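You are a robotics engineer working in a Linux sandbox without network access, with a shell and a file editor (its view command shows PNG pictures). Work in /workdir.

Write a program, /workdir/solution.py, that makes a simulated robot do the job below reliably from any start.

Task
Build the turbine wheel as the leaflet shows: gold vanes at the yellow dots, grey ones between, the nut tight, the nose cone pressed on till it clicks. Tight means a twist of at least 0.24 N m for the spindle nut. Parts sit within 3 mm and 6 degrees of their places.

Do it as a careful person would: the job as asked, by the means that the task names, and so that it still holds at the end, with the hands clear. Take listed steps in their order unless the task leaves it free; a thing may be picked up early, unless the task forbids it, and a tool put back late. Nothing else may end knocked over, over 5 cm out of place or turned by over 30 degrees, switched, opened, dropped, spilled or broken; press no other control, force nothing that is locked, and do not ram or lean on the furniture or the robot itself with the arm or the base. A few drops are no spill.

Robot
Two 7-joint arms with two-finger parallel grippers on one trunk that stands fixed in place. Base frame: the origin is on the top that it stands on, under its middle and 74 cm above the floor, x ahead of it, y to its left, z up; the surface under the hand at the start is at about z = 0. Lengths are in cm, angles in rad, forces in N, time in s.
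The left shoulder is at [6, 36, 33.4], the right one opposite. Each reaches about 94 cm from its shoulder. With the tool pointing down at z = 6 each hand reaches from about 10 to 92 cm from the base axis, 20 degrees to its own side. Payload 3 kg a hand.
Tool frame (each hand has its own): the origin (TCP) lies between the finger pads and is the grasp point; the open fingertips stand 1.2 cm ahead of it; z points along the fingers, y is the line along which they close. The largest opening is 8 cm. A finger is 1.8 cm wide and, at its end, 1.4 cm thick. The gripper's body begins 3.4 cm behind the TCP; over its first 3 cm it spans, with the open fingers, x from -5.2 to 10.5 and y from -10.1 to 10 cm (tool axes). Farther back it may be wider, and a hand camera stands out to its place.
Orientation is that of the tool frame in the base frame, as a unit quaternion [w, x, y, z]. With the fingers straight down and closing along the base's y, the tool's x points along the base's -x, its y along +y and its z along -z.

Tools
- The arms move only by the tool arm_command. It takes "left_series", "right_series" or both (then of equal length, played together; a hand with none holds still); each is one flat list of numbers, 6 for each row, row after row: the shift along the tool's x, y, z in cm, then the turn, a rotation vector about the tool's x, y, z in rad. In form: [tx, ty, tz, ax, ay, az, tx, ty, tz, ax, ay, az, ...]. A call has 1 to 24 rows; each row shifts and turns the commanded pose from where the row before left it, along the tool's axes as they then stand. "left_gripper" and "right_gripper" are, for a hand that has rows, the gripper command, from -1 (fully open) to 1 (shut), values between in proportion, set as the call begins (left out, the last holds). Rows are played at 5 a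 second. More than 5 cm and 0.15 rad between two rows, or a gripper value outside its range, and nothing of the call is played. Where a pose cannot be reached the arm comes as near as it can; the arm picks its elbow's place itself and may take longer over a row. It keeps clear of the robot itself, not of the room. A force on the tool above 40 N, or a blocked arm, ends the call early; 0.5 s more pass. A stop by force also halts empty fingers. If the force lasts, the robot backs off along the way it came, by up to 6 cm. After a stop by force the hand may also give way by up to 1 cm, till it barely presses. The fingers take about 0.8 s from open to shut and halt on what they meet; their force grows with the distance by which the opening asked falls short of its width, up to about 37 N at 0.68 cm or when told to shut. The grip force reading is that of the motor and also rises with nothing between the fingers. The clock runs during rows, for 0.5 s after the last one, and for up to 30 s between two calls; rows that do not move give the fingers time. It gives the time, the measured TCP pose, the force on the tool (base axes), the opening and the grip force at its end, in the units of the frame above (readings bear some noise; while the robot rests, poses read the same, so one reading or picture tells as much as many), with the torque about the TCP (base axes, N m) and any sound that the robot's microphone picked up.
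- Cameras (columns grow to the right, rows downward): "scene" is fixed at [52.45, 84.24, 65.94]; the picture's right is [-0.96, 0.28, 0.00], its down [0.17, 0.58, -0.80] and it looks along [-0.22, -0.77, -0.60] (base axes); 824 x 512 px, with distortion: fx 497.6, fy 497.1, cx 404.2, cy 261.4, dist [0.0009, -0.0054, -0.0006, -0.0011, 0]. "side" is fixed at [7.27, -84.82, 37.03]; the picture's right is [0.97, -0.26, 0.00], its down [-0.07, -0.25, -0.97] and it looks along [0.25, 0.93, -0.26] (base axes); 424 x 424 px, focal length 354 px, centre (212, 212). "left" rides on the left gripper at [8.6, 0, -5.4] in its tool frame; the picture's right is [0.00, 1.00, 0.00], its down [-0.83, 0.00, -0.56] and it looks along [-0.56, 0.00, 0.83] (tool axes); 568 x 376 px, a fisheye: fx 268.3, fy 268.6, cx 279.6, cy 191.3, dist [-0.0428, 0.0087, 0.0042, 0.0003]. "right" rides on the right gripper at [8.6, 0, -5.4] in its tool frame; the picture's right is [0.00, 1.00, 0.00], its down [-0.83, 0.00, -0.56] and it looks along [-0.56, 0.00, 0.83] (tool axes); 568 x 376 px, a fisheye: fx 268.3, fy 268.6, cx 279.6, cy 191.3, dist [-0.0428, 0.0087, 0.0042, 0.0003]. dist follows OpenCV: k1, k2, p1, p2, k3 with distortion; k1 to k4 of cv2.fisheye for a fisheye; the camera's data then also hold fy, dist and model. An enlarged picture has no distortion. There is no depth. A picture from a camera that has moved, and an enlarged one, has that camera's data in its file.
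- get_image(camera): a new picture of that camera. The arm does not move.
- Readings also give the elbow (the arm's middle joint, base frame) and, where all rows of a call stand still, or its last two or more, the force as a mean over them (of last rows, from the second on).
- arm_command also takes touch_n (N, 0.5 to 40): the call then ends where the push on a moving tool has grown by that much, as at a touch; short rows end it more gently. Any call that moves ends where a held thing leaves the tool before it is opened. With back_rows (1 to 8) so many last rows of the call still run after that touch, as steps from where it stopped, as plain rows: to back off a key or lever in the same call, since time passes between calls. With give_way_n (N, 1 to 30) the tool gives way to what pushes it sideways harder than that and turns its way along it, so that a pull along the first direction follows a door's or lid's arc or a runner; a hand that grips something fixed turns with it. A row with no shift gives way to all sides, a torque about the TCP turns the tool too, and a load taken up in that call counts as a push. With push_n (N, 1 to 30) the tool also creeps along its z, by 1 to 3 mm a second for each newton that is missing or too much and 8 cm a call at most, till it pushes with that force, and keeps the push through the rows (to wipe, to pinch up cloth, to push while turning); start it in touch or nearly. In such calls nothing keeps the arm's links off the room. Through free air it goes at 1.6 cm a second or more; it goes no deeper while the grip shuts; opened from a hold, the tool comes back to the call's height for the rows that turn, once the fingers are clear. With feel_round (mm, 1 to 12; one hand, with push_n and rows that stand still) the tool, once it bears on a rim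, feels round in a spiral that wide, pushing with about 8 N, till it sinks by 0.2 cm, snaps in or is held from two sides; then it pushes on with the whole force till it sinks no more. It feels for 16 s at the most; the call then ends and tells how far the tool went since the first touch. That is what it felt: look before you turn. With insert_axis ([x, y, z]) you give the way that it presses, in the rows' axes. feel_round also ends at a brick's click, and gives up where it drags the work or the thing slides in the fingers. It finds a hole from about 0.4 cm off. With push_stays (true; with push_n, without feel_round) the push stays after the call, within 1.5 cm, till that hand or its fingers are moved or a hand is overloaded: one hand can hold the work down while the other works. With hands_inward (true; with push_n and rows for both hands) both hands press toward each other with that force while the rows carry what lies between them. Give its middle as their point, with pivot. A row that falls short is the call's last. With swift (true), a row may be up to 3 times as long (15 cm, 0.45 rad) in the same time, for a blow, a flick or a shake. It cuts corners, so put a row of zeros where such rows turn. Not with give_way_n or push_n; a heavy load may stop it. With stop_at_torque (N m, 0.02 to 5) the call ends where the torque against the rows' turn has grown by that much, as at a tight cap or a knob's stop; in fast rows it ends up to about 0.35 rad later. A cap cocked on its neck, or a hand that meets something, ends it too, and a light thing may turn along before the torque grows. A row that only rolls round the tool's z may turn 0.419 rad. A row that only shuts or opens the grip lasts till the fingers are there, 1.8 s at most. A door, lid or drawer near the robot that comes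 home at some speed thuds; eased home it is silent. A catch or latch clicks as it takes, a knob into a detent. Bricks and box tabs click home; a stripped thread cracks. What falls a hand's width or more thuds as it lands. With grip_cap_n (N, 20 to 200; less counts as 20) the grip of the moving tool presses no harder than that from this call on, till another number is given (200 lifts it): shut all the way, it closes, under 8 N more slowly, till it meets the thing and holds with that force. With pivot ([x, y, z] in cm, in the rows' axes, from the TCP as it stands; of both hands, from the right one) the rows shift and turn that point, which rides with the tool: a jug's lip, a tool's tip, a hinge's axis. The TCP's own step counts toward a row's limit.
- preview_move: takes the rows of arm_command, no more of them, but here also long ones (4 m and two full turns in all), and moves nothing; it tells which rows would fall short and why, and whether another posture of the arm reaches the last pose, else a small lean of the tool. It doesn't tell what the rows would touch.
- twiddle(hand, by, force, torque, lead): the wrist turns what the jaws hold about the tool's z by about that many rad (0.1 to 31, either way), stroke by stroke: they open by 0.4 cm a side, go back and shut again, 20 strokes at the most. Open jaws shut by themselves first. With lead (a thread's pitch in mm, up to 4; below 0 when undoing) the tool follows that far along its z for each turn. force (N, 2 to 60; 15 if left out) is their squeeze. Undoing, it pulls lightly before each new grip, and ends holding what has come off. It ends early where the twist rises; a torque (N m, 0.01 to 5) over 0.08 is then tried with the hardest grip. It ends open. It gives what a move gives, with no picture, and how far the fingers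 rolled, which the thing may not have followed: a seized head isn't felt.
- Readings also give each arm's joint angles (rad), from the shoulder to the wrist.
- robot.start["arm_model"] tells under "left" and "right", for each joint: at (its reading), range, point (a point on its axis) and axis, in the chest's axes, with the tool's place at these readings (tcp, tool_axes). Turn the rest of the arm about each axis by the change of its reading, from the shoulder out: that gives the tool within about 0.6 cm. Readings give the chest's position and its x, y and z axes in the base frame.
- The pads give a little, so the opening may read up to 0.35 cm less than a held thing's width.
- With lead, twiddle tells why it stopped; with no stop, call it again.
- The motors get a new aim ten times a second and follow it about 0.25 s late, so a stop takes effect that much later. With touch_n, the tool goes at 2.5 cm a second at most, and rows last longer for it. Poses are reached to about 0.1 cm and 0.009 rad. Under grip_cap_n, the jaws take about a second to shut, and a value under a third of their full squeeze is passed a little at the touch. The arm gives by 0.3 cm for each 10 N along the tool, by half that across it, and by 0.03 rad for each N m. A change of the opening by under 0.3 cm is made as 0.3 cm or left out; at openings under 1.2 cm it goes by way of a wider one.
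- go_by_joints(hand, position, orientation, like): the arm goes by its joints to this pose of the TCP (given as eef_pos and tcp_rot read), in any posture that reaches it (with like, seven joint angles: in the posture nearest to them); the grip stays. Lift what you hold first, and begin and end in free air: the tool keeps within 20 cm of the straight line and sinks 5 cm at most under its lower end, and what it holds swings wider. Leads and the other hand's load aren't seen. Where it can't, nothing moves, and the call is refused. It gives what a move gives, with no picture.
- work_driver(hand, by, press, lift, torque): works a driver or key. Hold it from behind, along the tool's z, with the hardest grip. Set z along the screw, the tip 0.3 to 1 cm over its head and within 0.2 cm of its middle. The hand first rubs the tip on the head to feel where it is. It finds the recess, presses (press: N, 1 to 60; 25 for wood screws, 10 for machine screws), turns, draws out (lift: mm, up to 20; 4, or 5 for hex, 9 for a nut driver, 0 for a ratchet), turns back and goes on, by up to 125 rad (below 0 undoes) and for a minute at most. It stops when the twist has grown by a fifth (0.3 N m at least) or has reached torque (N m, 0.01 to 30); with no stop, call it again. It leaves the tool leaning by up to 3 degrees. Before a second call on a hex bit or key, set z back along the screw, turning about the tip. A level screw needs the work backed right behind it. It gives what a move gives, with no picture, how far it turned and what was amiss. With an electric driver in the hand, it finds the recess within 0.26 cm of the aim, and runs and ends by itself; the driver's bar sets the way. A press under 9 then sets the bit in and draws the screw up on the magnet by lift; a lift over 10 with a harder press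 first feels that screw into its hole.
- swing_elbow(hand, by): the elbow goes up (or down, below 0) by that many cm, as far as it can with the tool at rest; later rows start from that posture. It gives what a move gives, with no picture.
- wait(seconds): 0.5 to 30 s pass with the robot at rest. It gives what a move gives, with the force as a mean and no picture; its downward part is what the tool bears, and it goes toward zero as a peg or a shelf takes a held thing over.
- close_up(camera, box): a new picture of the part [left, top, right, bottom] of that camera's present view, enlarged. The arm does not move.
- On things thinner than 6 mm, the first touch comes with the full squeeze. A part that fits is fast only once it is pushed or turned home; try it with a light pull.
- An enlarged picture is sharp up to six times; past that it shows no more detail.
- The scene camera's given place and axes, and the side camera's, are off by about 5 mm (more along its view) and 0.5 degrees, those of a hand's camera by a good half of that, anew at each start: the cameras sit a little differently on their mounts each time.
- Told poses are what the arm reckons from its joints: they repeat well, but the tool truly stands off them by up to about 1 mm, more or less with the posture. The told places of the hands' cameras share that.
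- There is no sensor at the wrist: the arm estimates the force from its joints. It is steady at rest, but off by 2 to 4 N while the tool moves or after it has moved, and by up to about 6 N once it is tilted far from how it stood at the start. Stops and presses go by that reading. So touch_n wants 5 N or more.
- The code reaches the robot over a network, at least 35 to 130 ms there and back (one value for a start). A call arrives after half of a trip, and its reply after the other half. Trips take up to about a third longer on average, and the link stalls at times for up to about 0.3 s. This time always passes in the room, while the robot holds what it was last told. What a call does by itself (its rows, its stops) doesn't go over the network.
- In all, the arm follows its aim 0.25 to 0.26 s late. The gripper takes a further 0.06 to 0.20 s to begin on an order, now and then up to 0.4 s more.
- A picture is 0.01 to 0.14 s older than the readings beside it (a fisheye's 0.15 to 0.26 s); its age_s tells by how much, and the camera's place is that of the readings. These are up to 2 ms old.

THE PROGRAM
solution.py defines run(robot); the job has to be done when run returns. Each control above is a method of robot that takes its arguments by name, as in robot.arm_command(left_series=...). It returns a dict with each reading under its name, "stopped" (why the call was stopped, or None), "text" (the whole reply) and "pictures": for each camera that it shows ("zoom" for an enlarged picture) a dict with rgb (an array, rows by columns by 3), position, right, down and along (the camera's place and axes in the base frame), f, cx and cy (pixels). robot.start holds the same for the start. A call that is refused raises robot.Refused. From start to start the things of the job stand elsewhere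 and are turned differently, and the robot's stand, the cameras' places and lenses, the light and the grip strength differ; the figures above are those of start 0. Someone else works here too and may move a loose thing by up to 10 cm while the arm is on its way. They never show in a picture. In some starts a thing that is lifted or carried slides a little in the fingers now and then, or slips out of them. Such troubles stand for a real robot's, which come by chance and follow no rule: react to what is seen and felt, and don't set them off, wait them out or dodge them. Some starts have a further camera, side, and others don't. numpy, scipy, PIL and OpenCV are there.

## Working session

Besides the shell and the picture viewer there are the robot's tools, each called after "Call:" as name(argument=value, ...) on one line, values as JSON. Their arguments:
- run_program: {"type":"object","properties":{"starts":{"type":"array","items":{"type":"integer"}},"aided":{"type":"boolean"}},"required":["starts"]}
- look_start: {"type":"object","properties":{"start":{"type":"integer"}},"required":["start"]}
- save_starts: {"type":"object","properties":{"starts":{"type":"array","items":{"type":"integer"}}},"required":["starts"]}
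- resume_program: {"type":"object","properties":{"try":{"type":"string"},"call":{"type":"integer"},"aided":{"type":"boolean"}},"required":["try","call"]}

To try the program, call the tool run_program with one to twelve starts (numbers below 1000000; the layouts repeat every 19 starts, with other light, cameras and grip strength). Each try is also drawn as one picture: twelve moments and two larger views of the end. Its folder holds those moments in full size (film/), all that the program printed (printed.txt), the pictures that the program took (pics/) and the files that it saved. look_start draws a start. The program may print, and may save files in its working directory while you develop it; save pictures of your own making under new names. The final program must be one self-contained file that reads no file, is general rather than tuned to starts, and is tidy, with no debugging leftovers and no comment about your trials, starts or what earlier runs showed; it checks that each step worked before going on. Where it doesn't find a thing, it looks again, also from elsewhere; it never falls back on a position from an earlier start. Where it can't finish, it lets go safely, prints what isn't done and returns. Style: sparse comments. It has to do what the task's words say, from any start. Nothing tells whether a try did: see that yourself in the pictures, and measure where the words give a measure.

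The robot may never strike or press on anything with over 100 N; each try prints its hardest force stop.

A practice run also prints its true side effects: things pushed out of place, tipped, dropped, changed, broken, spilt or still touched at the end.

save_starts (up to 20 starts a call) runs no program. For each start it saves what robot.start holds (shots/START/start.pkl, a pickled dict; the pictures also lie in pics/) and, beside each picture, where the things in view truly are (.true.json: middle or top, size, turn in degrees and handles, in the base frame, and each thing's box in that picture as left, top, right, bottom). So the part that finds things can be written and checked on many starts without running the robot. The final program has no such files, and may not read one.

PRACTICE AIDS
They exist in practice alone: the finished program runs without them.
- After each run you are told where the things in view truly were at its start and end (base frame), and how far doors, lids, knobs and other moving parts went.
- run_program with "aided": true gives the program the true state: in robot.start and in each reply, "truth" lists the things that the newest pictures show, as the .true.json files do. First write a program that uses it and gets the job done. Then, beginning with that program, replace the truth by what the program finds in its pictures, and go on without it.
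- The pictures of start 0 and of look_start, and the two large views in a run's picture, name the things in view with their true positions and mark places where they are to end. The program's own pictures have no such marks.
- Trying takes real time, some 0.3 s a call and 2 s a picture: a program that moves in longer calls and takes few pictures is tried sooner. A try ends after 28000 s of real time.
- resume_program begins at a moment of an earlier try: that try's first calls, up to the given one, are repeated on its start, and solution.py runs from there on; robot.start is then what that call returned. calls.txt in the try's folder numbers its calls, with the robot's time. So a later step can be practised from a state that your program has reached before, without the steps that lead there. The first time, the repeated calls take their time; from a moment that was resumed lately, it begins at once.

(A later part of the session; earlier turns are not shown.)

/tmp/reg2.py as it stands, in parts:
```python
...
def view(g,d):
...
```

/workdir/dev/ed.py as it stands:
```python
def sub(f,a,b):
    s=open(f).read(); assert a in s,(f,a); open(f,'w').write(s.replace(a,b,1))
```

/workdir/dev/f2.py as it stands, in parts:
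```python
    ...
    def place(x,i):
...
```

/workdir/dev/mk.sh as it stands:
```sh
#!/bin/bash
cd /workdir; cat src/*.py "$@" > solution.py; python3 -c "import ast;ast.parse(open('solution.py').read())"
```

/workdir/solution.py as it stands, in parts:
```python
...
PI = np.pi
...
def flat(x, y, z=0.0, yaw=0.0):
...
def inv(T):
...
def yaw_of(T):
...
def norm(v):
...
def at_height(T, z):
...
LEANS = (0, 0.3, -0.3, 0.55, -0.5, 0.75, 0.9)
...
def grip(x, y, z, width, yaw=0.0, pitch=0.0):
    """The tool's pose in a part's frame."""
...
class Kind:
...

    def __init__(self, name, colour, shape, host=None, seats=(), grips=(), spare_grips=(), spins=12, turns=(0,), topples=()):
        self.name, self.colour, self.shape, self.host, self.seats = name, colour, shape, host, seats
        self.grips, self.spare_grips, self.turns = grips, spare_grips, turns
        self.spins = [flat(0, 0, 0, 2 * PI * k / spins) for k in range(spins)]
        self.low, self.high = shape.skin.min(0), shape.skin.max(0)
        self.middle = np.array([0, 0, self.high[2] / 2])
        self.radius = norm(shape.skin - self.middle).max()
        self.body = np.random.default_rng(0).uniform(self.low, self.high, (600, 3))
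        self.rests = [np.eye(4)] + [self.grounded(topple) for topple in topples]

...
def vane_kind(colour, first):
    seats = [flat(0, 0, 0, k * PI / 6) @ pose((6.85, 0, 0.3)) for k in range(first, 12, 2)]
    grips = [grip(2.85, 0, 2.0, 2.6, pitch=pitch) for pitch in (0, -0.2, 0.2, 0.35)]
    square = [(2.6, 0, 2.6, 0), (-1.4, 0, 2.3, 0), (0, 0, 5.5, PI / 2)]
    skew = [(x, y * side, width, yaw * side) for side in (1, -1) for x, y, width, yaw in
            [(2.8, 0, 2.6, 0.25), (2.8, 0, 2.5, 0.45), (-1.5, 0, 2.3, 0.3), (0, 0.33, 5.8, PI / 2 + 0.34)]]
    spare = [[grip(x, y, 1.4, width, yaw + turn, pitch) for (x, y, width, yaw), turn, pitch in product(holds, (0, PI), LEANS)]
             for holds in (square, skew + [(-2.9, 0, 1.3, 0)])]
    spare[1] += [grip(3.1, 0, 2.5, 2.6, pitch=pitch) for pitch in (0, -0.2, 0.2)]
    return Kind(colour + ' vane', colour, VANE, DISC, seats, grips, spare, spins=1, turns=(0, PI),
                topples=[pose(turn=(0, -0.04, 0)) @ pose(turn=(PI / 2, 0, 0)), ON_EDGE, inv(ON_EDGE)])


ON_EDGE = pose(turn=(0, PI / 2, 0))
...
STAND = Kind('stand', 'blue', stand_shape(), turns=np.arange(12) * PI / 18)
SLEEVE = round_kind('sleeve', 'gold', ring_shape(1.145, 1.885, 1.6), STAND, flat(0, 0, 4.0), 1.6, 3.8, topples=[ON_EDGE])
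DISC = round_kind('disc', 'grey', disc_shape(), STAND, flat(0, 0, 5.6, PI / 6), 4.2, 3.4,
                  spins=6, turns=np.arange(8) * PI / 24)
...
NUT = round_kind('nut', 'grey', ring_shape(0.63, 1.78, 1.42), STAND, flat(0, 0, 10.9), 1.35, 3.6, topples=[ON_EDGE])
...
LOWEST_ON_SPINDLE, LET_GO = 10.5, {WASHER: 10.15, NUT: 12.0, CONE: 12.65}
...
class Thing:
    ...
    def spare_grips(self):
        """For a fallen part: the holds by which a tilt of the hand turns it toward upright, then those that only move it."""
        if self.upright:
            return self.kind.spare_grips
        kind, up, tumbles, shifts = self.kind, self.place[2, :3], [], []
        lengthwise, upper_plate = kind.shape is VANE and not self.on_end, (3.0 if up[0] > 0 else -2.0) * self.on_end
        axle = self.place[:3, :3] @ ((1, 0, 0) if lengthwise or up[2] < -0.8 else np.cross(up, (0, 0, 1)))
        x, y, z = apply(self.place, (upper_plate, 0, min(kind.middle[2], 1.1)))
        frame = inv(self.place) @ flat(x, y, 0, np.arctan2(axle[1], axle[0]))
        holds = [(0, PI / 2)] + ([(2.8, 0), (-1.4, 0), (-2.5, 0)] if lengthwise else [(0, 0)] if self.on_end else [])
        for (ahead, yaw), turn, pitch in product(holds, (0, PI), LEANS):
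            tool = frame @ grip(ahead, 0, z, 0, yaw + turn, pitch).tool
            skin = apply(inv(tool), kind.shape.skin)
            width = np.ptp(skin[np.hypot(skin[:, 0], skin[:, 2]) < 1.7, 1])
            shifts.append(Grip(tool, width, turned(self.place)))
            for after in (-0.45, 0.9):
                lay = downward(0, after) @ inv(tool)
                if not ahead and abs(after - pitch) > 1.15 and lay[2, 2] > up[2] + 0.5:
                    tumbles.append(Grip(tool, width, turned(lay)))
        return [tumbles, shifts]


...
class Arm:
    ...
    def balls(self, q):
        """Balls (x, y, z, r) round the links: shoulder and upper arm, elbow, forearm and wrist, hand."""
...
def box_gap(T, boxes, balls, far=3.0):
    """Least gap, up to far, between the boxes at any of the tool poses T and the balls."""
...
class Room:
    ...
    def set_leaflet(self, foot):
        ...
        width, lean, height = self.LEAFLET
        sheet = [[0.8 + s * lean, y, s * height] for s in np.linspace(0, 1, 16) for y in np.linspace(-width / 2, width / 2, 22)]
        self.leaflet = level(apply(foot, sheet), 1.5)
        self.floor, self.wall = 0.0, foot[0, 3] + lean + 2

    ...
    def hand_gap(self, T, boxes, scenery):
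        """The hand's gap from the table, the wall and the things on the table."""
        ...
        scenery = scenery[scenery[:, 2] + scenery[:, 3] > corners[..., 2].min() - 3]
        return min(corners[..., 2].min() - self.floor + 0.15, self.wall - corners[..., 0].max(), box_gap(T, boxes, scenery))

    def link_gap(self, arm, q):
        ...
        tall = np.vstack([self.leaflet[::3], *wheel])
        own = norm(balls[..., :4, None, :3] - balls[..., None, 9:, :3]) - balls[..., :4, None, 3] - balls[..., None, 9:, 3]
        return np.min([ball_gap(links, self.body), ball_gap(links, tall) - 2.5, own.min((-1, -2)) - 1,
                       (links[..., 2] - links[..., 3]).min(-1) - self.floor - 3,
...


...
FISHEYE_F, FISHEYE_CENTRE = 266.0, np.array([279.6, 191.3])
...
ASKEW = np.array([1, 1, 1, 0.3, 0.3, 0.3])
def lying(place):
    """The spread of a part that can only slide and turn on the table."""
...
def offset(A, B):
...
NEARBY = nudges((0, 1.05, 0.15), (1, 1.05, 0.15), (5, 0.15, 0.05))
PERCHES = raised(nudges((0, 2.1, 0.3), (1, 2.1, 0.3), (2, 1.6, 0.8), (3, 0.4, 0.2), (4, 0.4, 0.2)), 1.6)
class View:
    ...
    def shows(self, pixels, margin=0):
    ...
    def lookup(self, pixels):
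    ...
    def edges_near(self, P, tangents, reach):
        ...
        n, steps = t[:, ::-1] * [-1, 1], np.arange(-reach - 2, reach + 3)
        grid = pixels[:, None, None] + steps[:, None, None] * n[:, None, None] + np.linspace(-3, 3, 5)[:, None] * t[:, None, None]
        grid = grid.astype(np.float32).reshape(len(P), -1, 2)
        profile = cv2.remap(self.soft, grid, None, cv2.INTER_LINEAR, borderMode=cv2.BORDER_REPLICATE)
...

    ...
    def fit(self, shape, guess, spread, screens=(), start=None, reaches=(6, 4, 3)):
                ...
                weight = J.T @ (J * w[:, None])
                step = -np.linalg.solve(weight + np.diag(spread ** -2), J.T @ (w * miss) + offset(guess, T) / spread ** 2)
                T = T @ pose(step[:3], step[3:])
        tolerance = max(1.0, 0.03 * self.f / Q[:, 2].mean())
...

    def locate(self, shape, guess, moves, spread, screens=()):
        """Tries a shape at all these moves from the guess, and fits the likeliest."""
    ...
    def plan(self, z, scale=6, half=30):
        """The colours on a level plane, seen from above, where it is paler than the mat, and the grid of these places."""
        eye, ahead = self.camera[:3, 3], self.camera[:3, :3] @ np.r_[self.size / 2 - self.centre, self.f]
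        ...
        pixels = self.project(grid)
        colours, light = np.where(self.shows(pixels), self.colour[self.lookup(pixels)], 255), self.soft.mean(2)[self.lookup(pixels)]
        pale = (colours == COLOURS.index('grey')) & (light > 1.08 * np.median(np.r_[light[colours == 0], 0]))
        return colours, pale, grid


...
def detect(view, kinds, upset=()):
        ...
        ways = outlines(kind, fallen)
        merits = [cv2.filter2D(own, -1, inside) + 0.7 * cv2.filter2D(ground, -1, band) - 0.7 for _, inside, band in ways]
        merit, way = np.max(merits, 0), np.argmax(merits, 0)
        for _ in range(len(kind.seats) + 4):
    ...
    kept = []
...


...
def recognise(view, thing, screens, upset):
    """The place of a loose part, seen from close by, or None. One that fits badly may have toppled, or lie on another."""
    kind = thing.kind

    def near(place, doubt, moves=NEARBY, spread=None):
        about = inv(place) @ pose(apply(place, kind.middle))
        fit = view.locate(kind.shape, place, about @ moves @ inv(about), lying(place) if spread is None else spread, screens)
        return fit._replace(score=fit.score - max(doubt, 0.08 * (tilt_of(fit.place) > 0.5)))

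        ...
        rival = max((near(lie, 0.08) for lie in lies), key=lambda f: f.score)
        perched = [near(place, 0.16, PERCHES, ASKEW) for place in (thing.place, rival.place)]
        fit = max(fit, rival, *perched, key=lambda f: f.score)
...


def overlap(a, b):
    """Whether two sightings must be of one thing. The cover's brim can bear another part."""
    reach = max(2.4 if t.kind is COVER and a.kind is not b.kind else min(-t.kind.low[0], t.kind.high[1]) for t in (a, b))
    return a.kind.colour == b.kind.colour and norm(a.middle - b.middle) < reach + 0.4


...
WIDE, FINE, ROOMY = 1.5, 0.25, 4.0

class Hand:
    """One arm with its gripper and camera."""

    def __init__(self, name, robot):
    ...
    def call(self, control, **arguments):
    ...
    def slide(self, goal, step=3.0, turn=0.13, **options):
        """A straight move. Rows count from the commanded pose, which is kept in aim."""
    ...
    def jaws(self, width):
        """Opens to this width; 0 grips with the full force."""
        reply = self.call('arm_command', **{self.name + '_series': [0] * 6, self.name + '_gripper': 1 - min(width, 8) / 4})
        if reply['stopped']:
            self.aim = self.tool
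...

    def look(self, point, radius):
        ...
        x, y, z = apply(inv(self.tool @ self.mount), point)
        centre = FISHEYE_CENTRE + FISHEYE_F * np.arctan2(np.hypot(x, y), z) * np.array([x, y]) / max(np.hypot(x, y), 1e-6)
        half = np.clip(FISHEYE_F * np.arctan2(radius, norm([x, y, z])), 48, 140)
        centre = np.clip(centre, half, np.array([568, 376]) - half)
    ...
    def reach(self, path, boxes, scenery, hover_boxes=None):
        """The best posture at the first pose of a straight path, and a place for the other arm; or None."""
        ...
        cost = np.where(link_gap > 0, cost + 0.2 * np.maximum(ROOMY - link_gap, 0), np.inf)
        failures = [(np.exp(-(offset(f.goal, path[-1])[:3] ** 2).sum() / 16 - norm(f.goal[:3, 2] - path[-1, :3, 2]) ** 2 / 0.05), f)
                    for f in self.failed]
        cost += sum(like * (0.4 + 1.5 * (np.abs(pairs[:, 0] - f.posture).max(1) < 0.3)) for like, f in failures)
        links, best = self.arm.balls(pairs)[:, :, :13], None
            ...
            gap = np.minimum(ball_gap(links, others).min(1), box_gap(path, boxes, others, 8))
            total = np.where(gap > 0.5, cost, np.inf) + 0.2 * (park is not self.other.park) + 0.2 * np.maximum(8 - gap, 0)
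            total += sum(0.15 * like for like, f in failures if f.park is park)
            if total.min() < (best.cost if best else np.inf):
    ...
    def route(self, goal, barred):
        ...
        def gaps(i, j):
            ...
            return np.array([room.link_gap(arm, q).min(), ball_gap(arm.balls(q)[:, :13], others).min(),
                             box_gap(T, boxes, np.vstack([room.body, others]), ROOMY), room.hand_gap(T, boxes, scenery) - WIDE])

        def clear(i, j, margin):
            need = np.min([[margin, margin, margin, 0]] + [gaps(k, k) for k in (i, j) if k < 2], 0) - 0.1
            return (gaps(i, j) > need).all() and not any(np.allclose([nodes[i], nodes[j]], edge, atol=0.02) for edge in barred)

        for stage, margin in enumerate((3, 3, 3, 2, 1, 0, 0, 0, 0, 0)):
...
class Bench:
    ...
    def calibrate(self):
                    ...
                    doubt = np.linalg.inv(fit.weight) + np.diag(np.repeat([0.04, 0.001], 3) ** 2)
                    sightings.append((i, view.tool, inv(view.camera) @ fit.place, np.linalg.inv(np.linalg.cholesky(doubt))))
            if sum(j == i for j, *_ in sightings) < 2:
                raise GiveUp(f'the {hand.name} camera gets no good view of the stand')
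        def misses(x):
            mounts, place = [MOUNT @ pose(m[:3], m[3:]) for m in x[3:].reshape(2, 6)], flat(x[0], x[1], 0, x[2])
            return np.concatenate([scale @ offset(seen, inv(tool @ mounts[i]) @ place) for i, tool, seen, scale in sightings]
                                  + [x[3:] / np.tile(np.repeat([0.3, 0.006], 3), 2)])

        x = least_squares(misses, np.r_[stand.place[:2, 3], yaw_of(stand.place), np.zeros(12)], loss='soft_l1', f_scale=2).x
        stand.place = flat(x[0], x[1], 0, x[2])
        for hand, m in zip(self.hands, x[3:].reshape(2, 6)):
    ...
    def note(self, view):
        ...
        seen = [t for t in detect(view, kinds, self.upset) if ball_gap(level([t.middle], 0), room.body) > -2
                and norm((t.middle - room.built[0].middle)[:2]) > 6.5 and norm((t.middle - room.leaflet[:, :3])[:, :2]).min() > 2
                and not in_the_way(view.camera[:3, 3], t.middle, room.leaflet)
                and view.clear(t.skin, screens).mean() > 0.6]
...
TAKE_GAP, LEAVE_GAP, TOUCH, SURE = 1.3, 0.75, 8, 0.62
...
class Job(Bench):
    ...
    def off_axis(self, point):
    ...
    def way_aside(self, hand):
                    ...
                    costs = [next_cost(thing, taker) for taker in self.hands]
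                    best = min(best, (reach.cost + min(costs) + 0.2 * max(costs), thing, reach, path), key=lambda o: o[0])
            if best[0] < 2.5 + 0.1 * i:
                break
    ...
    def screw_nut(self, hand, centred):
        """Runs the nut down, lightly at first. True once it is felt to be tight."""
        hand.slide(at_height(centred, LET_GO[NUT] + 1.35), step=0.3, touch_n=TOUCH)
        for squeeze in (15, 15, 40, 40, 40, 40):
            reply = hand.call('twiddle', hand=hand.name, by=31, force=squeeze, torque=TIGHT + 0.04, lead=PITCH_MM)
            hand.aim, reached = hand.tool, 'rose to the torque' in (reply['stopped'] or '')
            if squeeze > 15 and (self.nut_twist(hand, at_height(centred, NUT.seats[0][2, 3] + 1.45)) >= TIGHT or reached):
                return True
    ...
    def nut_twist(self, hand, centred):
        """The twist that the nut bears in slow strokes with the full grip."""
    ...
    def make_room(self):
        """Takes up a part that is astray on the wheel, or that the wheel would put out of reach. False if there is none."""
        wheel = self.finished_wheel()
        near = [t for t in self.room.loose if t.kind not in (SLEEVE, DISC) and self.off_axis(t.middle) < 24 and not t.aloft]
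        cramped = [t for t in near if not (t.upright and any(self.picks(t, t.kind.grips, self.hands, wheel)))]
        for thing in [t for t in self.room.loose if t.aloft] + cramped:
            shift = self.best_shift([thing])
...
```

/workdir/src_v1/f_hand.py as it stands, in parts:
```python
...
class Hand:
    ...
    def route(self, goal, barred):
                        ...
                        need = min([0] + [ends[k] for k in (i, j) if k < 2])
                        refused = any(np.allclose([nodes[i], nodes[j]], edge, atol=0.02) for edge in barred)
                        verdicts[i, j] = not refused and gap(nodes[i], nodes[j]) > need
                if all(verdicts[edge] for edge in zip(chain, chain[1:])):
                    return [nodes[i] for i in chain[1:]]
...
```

```bash
cd /workdir; python3 - <<'E'
import sys; sys.path.insert(0,'dev')
from ed import sub
B,D,V,H,G,J=['src/'+n+'.py' for n in 'b_parts d_space e_vision f_hand g_bench h_job'.split()]
sub(B,"spare_grips=(), spins=12, turns=(0,), topples=()):","spare_grips=(), spins=12, turns=(0,),\n                 topples=()):")
sub(B,"""    spare = [[grip(x, y, 1.4, width, yaw + turn, pitch) for (x, y, width, yaw), turn, pitch in product(holds, (0, PI), LEANS)]
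""","""    spare = [[grip(x, y, 1.4, width, yaw + turn, pitch)
              for (x, y, width, yaw), turn, pitch in product(holds, (0, PI), LEANS)]
""")
sub(B,"flat(0, 0, 4.0), 1.6, 3.8, topples=[ON_EDGE])","flat(0, 0, 4.0), 1.6, 3.8,\n                    topples=[ON_EDGE])")
sub(B,"For a fallen part: the holds by which a tilt of the hand turns it toward upright, then those that only move it.","For a fallen part: the holds by which a tilt of the hand can right it, then those that only move it.")
sub(D,"""s * height] for s in np.linspace(0, 1, 16) for y in""","""s * height]
                 for s in np.linspace(0, 1, 16) for y in""")
sub(D,"self.wall - corners[..., 0].max(), box_gap(T, boxes, scenery))","self.wall - corners[..., 0].max(),\n                   box_gap(T, boxes, scenery))")
sub(D,"""        own = norm(balls[..., :4, None, :3] - balls[..., None, 9:, :3]) - balls[..., :4, None, 3] - balls[..., None, 9:, 3]
""","""        upper, lower = balls[..., :4, None, :], balls[..., None, 9:, :]
        own = norm(upper[..., :3] - lower[..., :3]) - upper[..., 3] - lower[..., 3]
""")
sub(V,"""        grid = pixels[:, None, None] + steps[:, None, None] * n[:, None, None] + np.linspace(-3, 3, 5)[:, None] * t[:, None, None]
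""","""        grid = (pixels[:, None, None] + steps[:, None, None] * n[:, None, None]
                + np.linspace(-3, 3, 5)[:, None] * t[:, None, None])
""")
sub(V,"""                step = -np.linalg.solve(weight + np.diag(spread ** -2), J.T @ (w * miss) + offset(guess, T) / spread ** 2)
""","""                gradient = J.T @ (w * miss) + offset(guess, T) / spread ** 2
                step = -np.linalg.solve(weight + np.diag(spread ** -2), gradient)
""")
sub(V,"The colours on a level plane, seen from above, where it is paler than the mat, and the grid of these places.","A level plane seen from above: its colours, where it is paler than the mat, and the grid of its places.")
sub(V,"""        colours, light = np.where(self.shows(pixels), self.colour[self.lookup(pixels)], 255), self.soft.mean(2)[self.lookup(pixels)]
""","""        colours = np.where(self.shows(pixels), self.colour[self.lookup(pixels)], 255)
        light = self.soft.mean(2)[self.lookup(pixels)]
""")
sub(V,"cv2.filter2D(ground, -1, band) - 0.7 for _, inside, band in ways]","cv2.filter2D(ground, -1, band) - 0.7\n                  for _, inside, band in ways]")
sub(V,"The place of a loose part, seen from close by, or None. One that fits badly may have toppled, or lie on another.","A loose part's place in a close view, or None. One that fits badly may have toppled, or lie on another.")
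sub(V,"""        fit = view.locate(kind.shape, place, about @ moves @ inv(about), lying(place) if spread is None else spread, screens)
""","""        spread = lying(place) if moves is NEARBY else ASKEW
        fit = view.locate(kind.shape, place, about @ moves @ inv(about), spread, screens)
""")
sub(V,"def near(place, doubt, moves=NEARBY, spread=None):","def near(place, doubt, moves=NEARBY):")
sub(V,"near(place, 0.16, PERCHES, ASKEW)","near(place, 0.16, PERCHES)")
sub(V,"min(-t.kind.low[0], t.kind.high[1]) for t in (a, b))","min(-t.kind.low[0], t.kind.high[1])\n                for t in (a, b))")
sub(H,"""        reply = self.call('arm_command', **{self.name + '_series': [0] * 6, self.name + '_gripper': 1 - min(width, 8) / 4})
""","""        order = {self.name + '_series': [0] * 6, self.name + '_gripper': 1 - min(width, 8) / 4}
        reply = self.call('arm_command', **order)
""")
sub(H,"""        centre = FISHEYE_CENTRE + FISHEYE_F * np.arctan2(np.hypot(x, y), z) * np.array([x, y]) / max(np.hypot(x, y), 1e-6)
""","""        aside = max(np.hypot(x, y), 1e-6)
        centre = FISHEYE_CENTRE + FISHEYE_F * np.arctan2(aside, z) * np.array([x, y]) / aside
""")
sub(H,"""        failures = [(np.exp(-(offset(f.goal, path[-1])[:3] ** 2).sum() / 16 - norm(f.goal[:3, 2] - path[-1, :3, 2]) ** 2 / 0.05), f)
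                    for f in self.failed]
""","""        failures = [(likeness(f.goal, path[-1]), f) for f in self.failed]
""")
sub(H,"""

class Hand:""","""

def likeness(A, B):
    \"\"\"From 0 to 1: how near two poses of the tool are in place and in direction.\"\"\"
    return np.exp(-norm(A[:3, 3] - B[:3, 3]) ** 2 / 16 - norm(A[:3, 2] - B[:3, 2]) ** 2 / 0.05)


class Hand:""")
sub(H,"""            total = np.where(gap > 0.5, cost, np.inf) + 0.2 * (park is not self.other.park) + 0.2 * np.maximum(8 - gap, 0)
            total += sum(""","""            total = np.where(gap > 0.5, cost, np.inf) + 0.2 * np.maximum(8 - gap, 0)
            total += 0.2 * (park is not self.other.park) + sum(""")
sub(H,"others]), ROOMY), room.hand_gap(T, boxes, scenery) - WIDE])","others]), ROOMY),\n                             room.hand_gap(T, boxes, scenery) - WIDE])")
sub(H,"""            return (gaps(i, j) > need).all() and not any(np.allclose([nodes[i], nodes[j]], edge, atol=0.02) for edge in barred)
""","""            refused = any(np.allclose([nodes[i], nodes[j]], edge, atol=0.02) for edge in barred)
            return not refused and (gaps(i, j) > need).all()
""")
sub(G,"""                    sightings.append((i, view.tool, inv(view.camera) @ fit.place, np.linalg.inv(np.linalg.cholesky(doubt))))
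""","""                    scale = np.linalg.inv(np.linalg.cholesky(doubt))
                    sightings.append((i, view.tool, inv(view.camera) @ fit.place, scale))
""")
sub(G,"""            return np.concatenate([scale @ offset(seen, inv(tool @ mounts[i]) @ place) for i, tool, seen, scale in sightings]
                                  + [x[3:] / np.tile(np.repeat([0.3, 0.006], 3), 2)])
""","""            errors = [scale @ offset(seen, inv(tool @ mounts[i]) @ place) for i, tool, seen, scale in sightings]
            return np.concatenate(errors + [x[3:] / np.tile(np.repeat([0.3, 0.006], 3), 2)])
""")
sub(G,"""        x = least_squares(misses, np.r_[stand.place[:2, 3], yaw_of(stand.place), np.zeros(12)], loss='soft_l1', f_scale=2).x
""","""        guess = np.r_[stand.place[:2, 3], yaw_of(stand.place), np.zeros(12)]
        x = least_squares(misses, guess, loss='soft_l1', f_scale=2).x
""")
sub(G,"[:2]) > 6.5 and norm((t.middle - room.leaflet","[:2]) > 6.5\n                and norm((t.middle - room.leaflet")
sub(J,"""                    best = min(best, (reach.cost + min(costs) + 0.2 * max(costs), thing, reach, path), key=lambda o: o[0])
""","""                    cost = reach.cost + min(costs) + 0.2 * max(costs)
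                    best = min(best, (cost, thing, reach, path), key=lambda o: o[0])
""")
sub(J,"""        hand.slide(at_height(centred, LET_GO[NUT] + 1.35), step=0.3, touch_n=TOUCH)
""","""        hand.slide(at_height(centred, LET_GO[NUT] + 1.35), step=0.3, touch_n=TOUCH)
        home = at_height(centred, NUT.seats[0][2, 3] + 1.45)
""")
sub(J,"self.nut_twist(hand, at_height(centred, NUT.seats[0][2, 3] + 1.45))","self.nut_twist(hand, home)")
sub(J,"Takes up a part that is astray on the wheel, or that the wheel would put out of reach. False if there is none.","Takes up a part that is astray on the wheel, or that the wheel would put out of reach; False if none.")
sub(J,"""        near = [t for t in self.room.loose if t.kind not in (SLEEVE, DISC) and self.off_axis(t.middle) < 24 and not t.aloft]
""","""        near = [t for t in self.room.loose
                if t.kind not in (SLEEVE, DISC) and self.off_axis(t.middle) < 24 and not t.aloft]
""")
E
awk 'length>120{print FILENAME":"FNR": "length}' src/*.py; dev/mk.sh; python3 -m pyflakes solution.py 2>&1 | head; wc -l solution.py; grep -n "#" solution.py; timeout 300 python3 dev/plansim.py 7 2>&1 | tail -3 | cut -c1-300
```

```text
python3.13: No module named pyflakes
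1710 solution.py
324:# The palm keeps the TCP above LOWEST_ON_SPINDLE. The thread and the cone's catch hold their parts up at LET_GO.
326:# A vane hangs outward in its slot till the cover is clamped on it.
328:# Only the camber of its blade tells a vane from one that is upside down.
579:# A spread says how far a part may be from where it is expected: shifts and turns in its own frame.
1217:# How far a held part may have slid: the jaws leave it only one plane to move in.
7 [27.25  0.  ] ok 32 s 9 shifts  []
```

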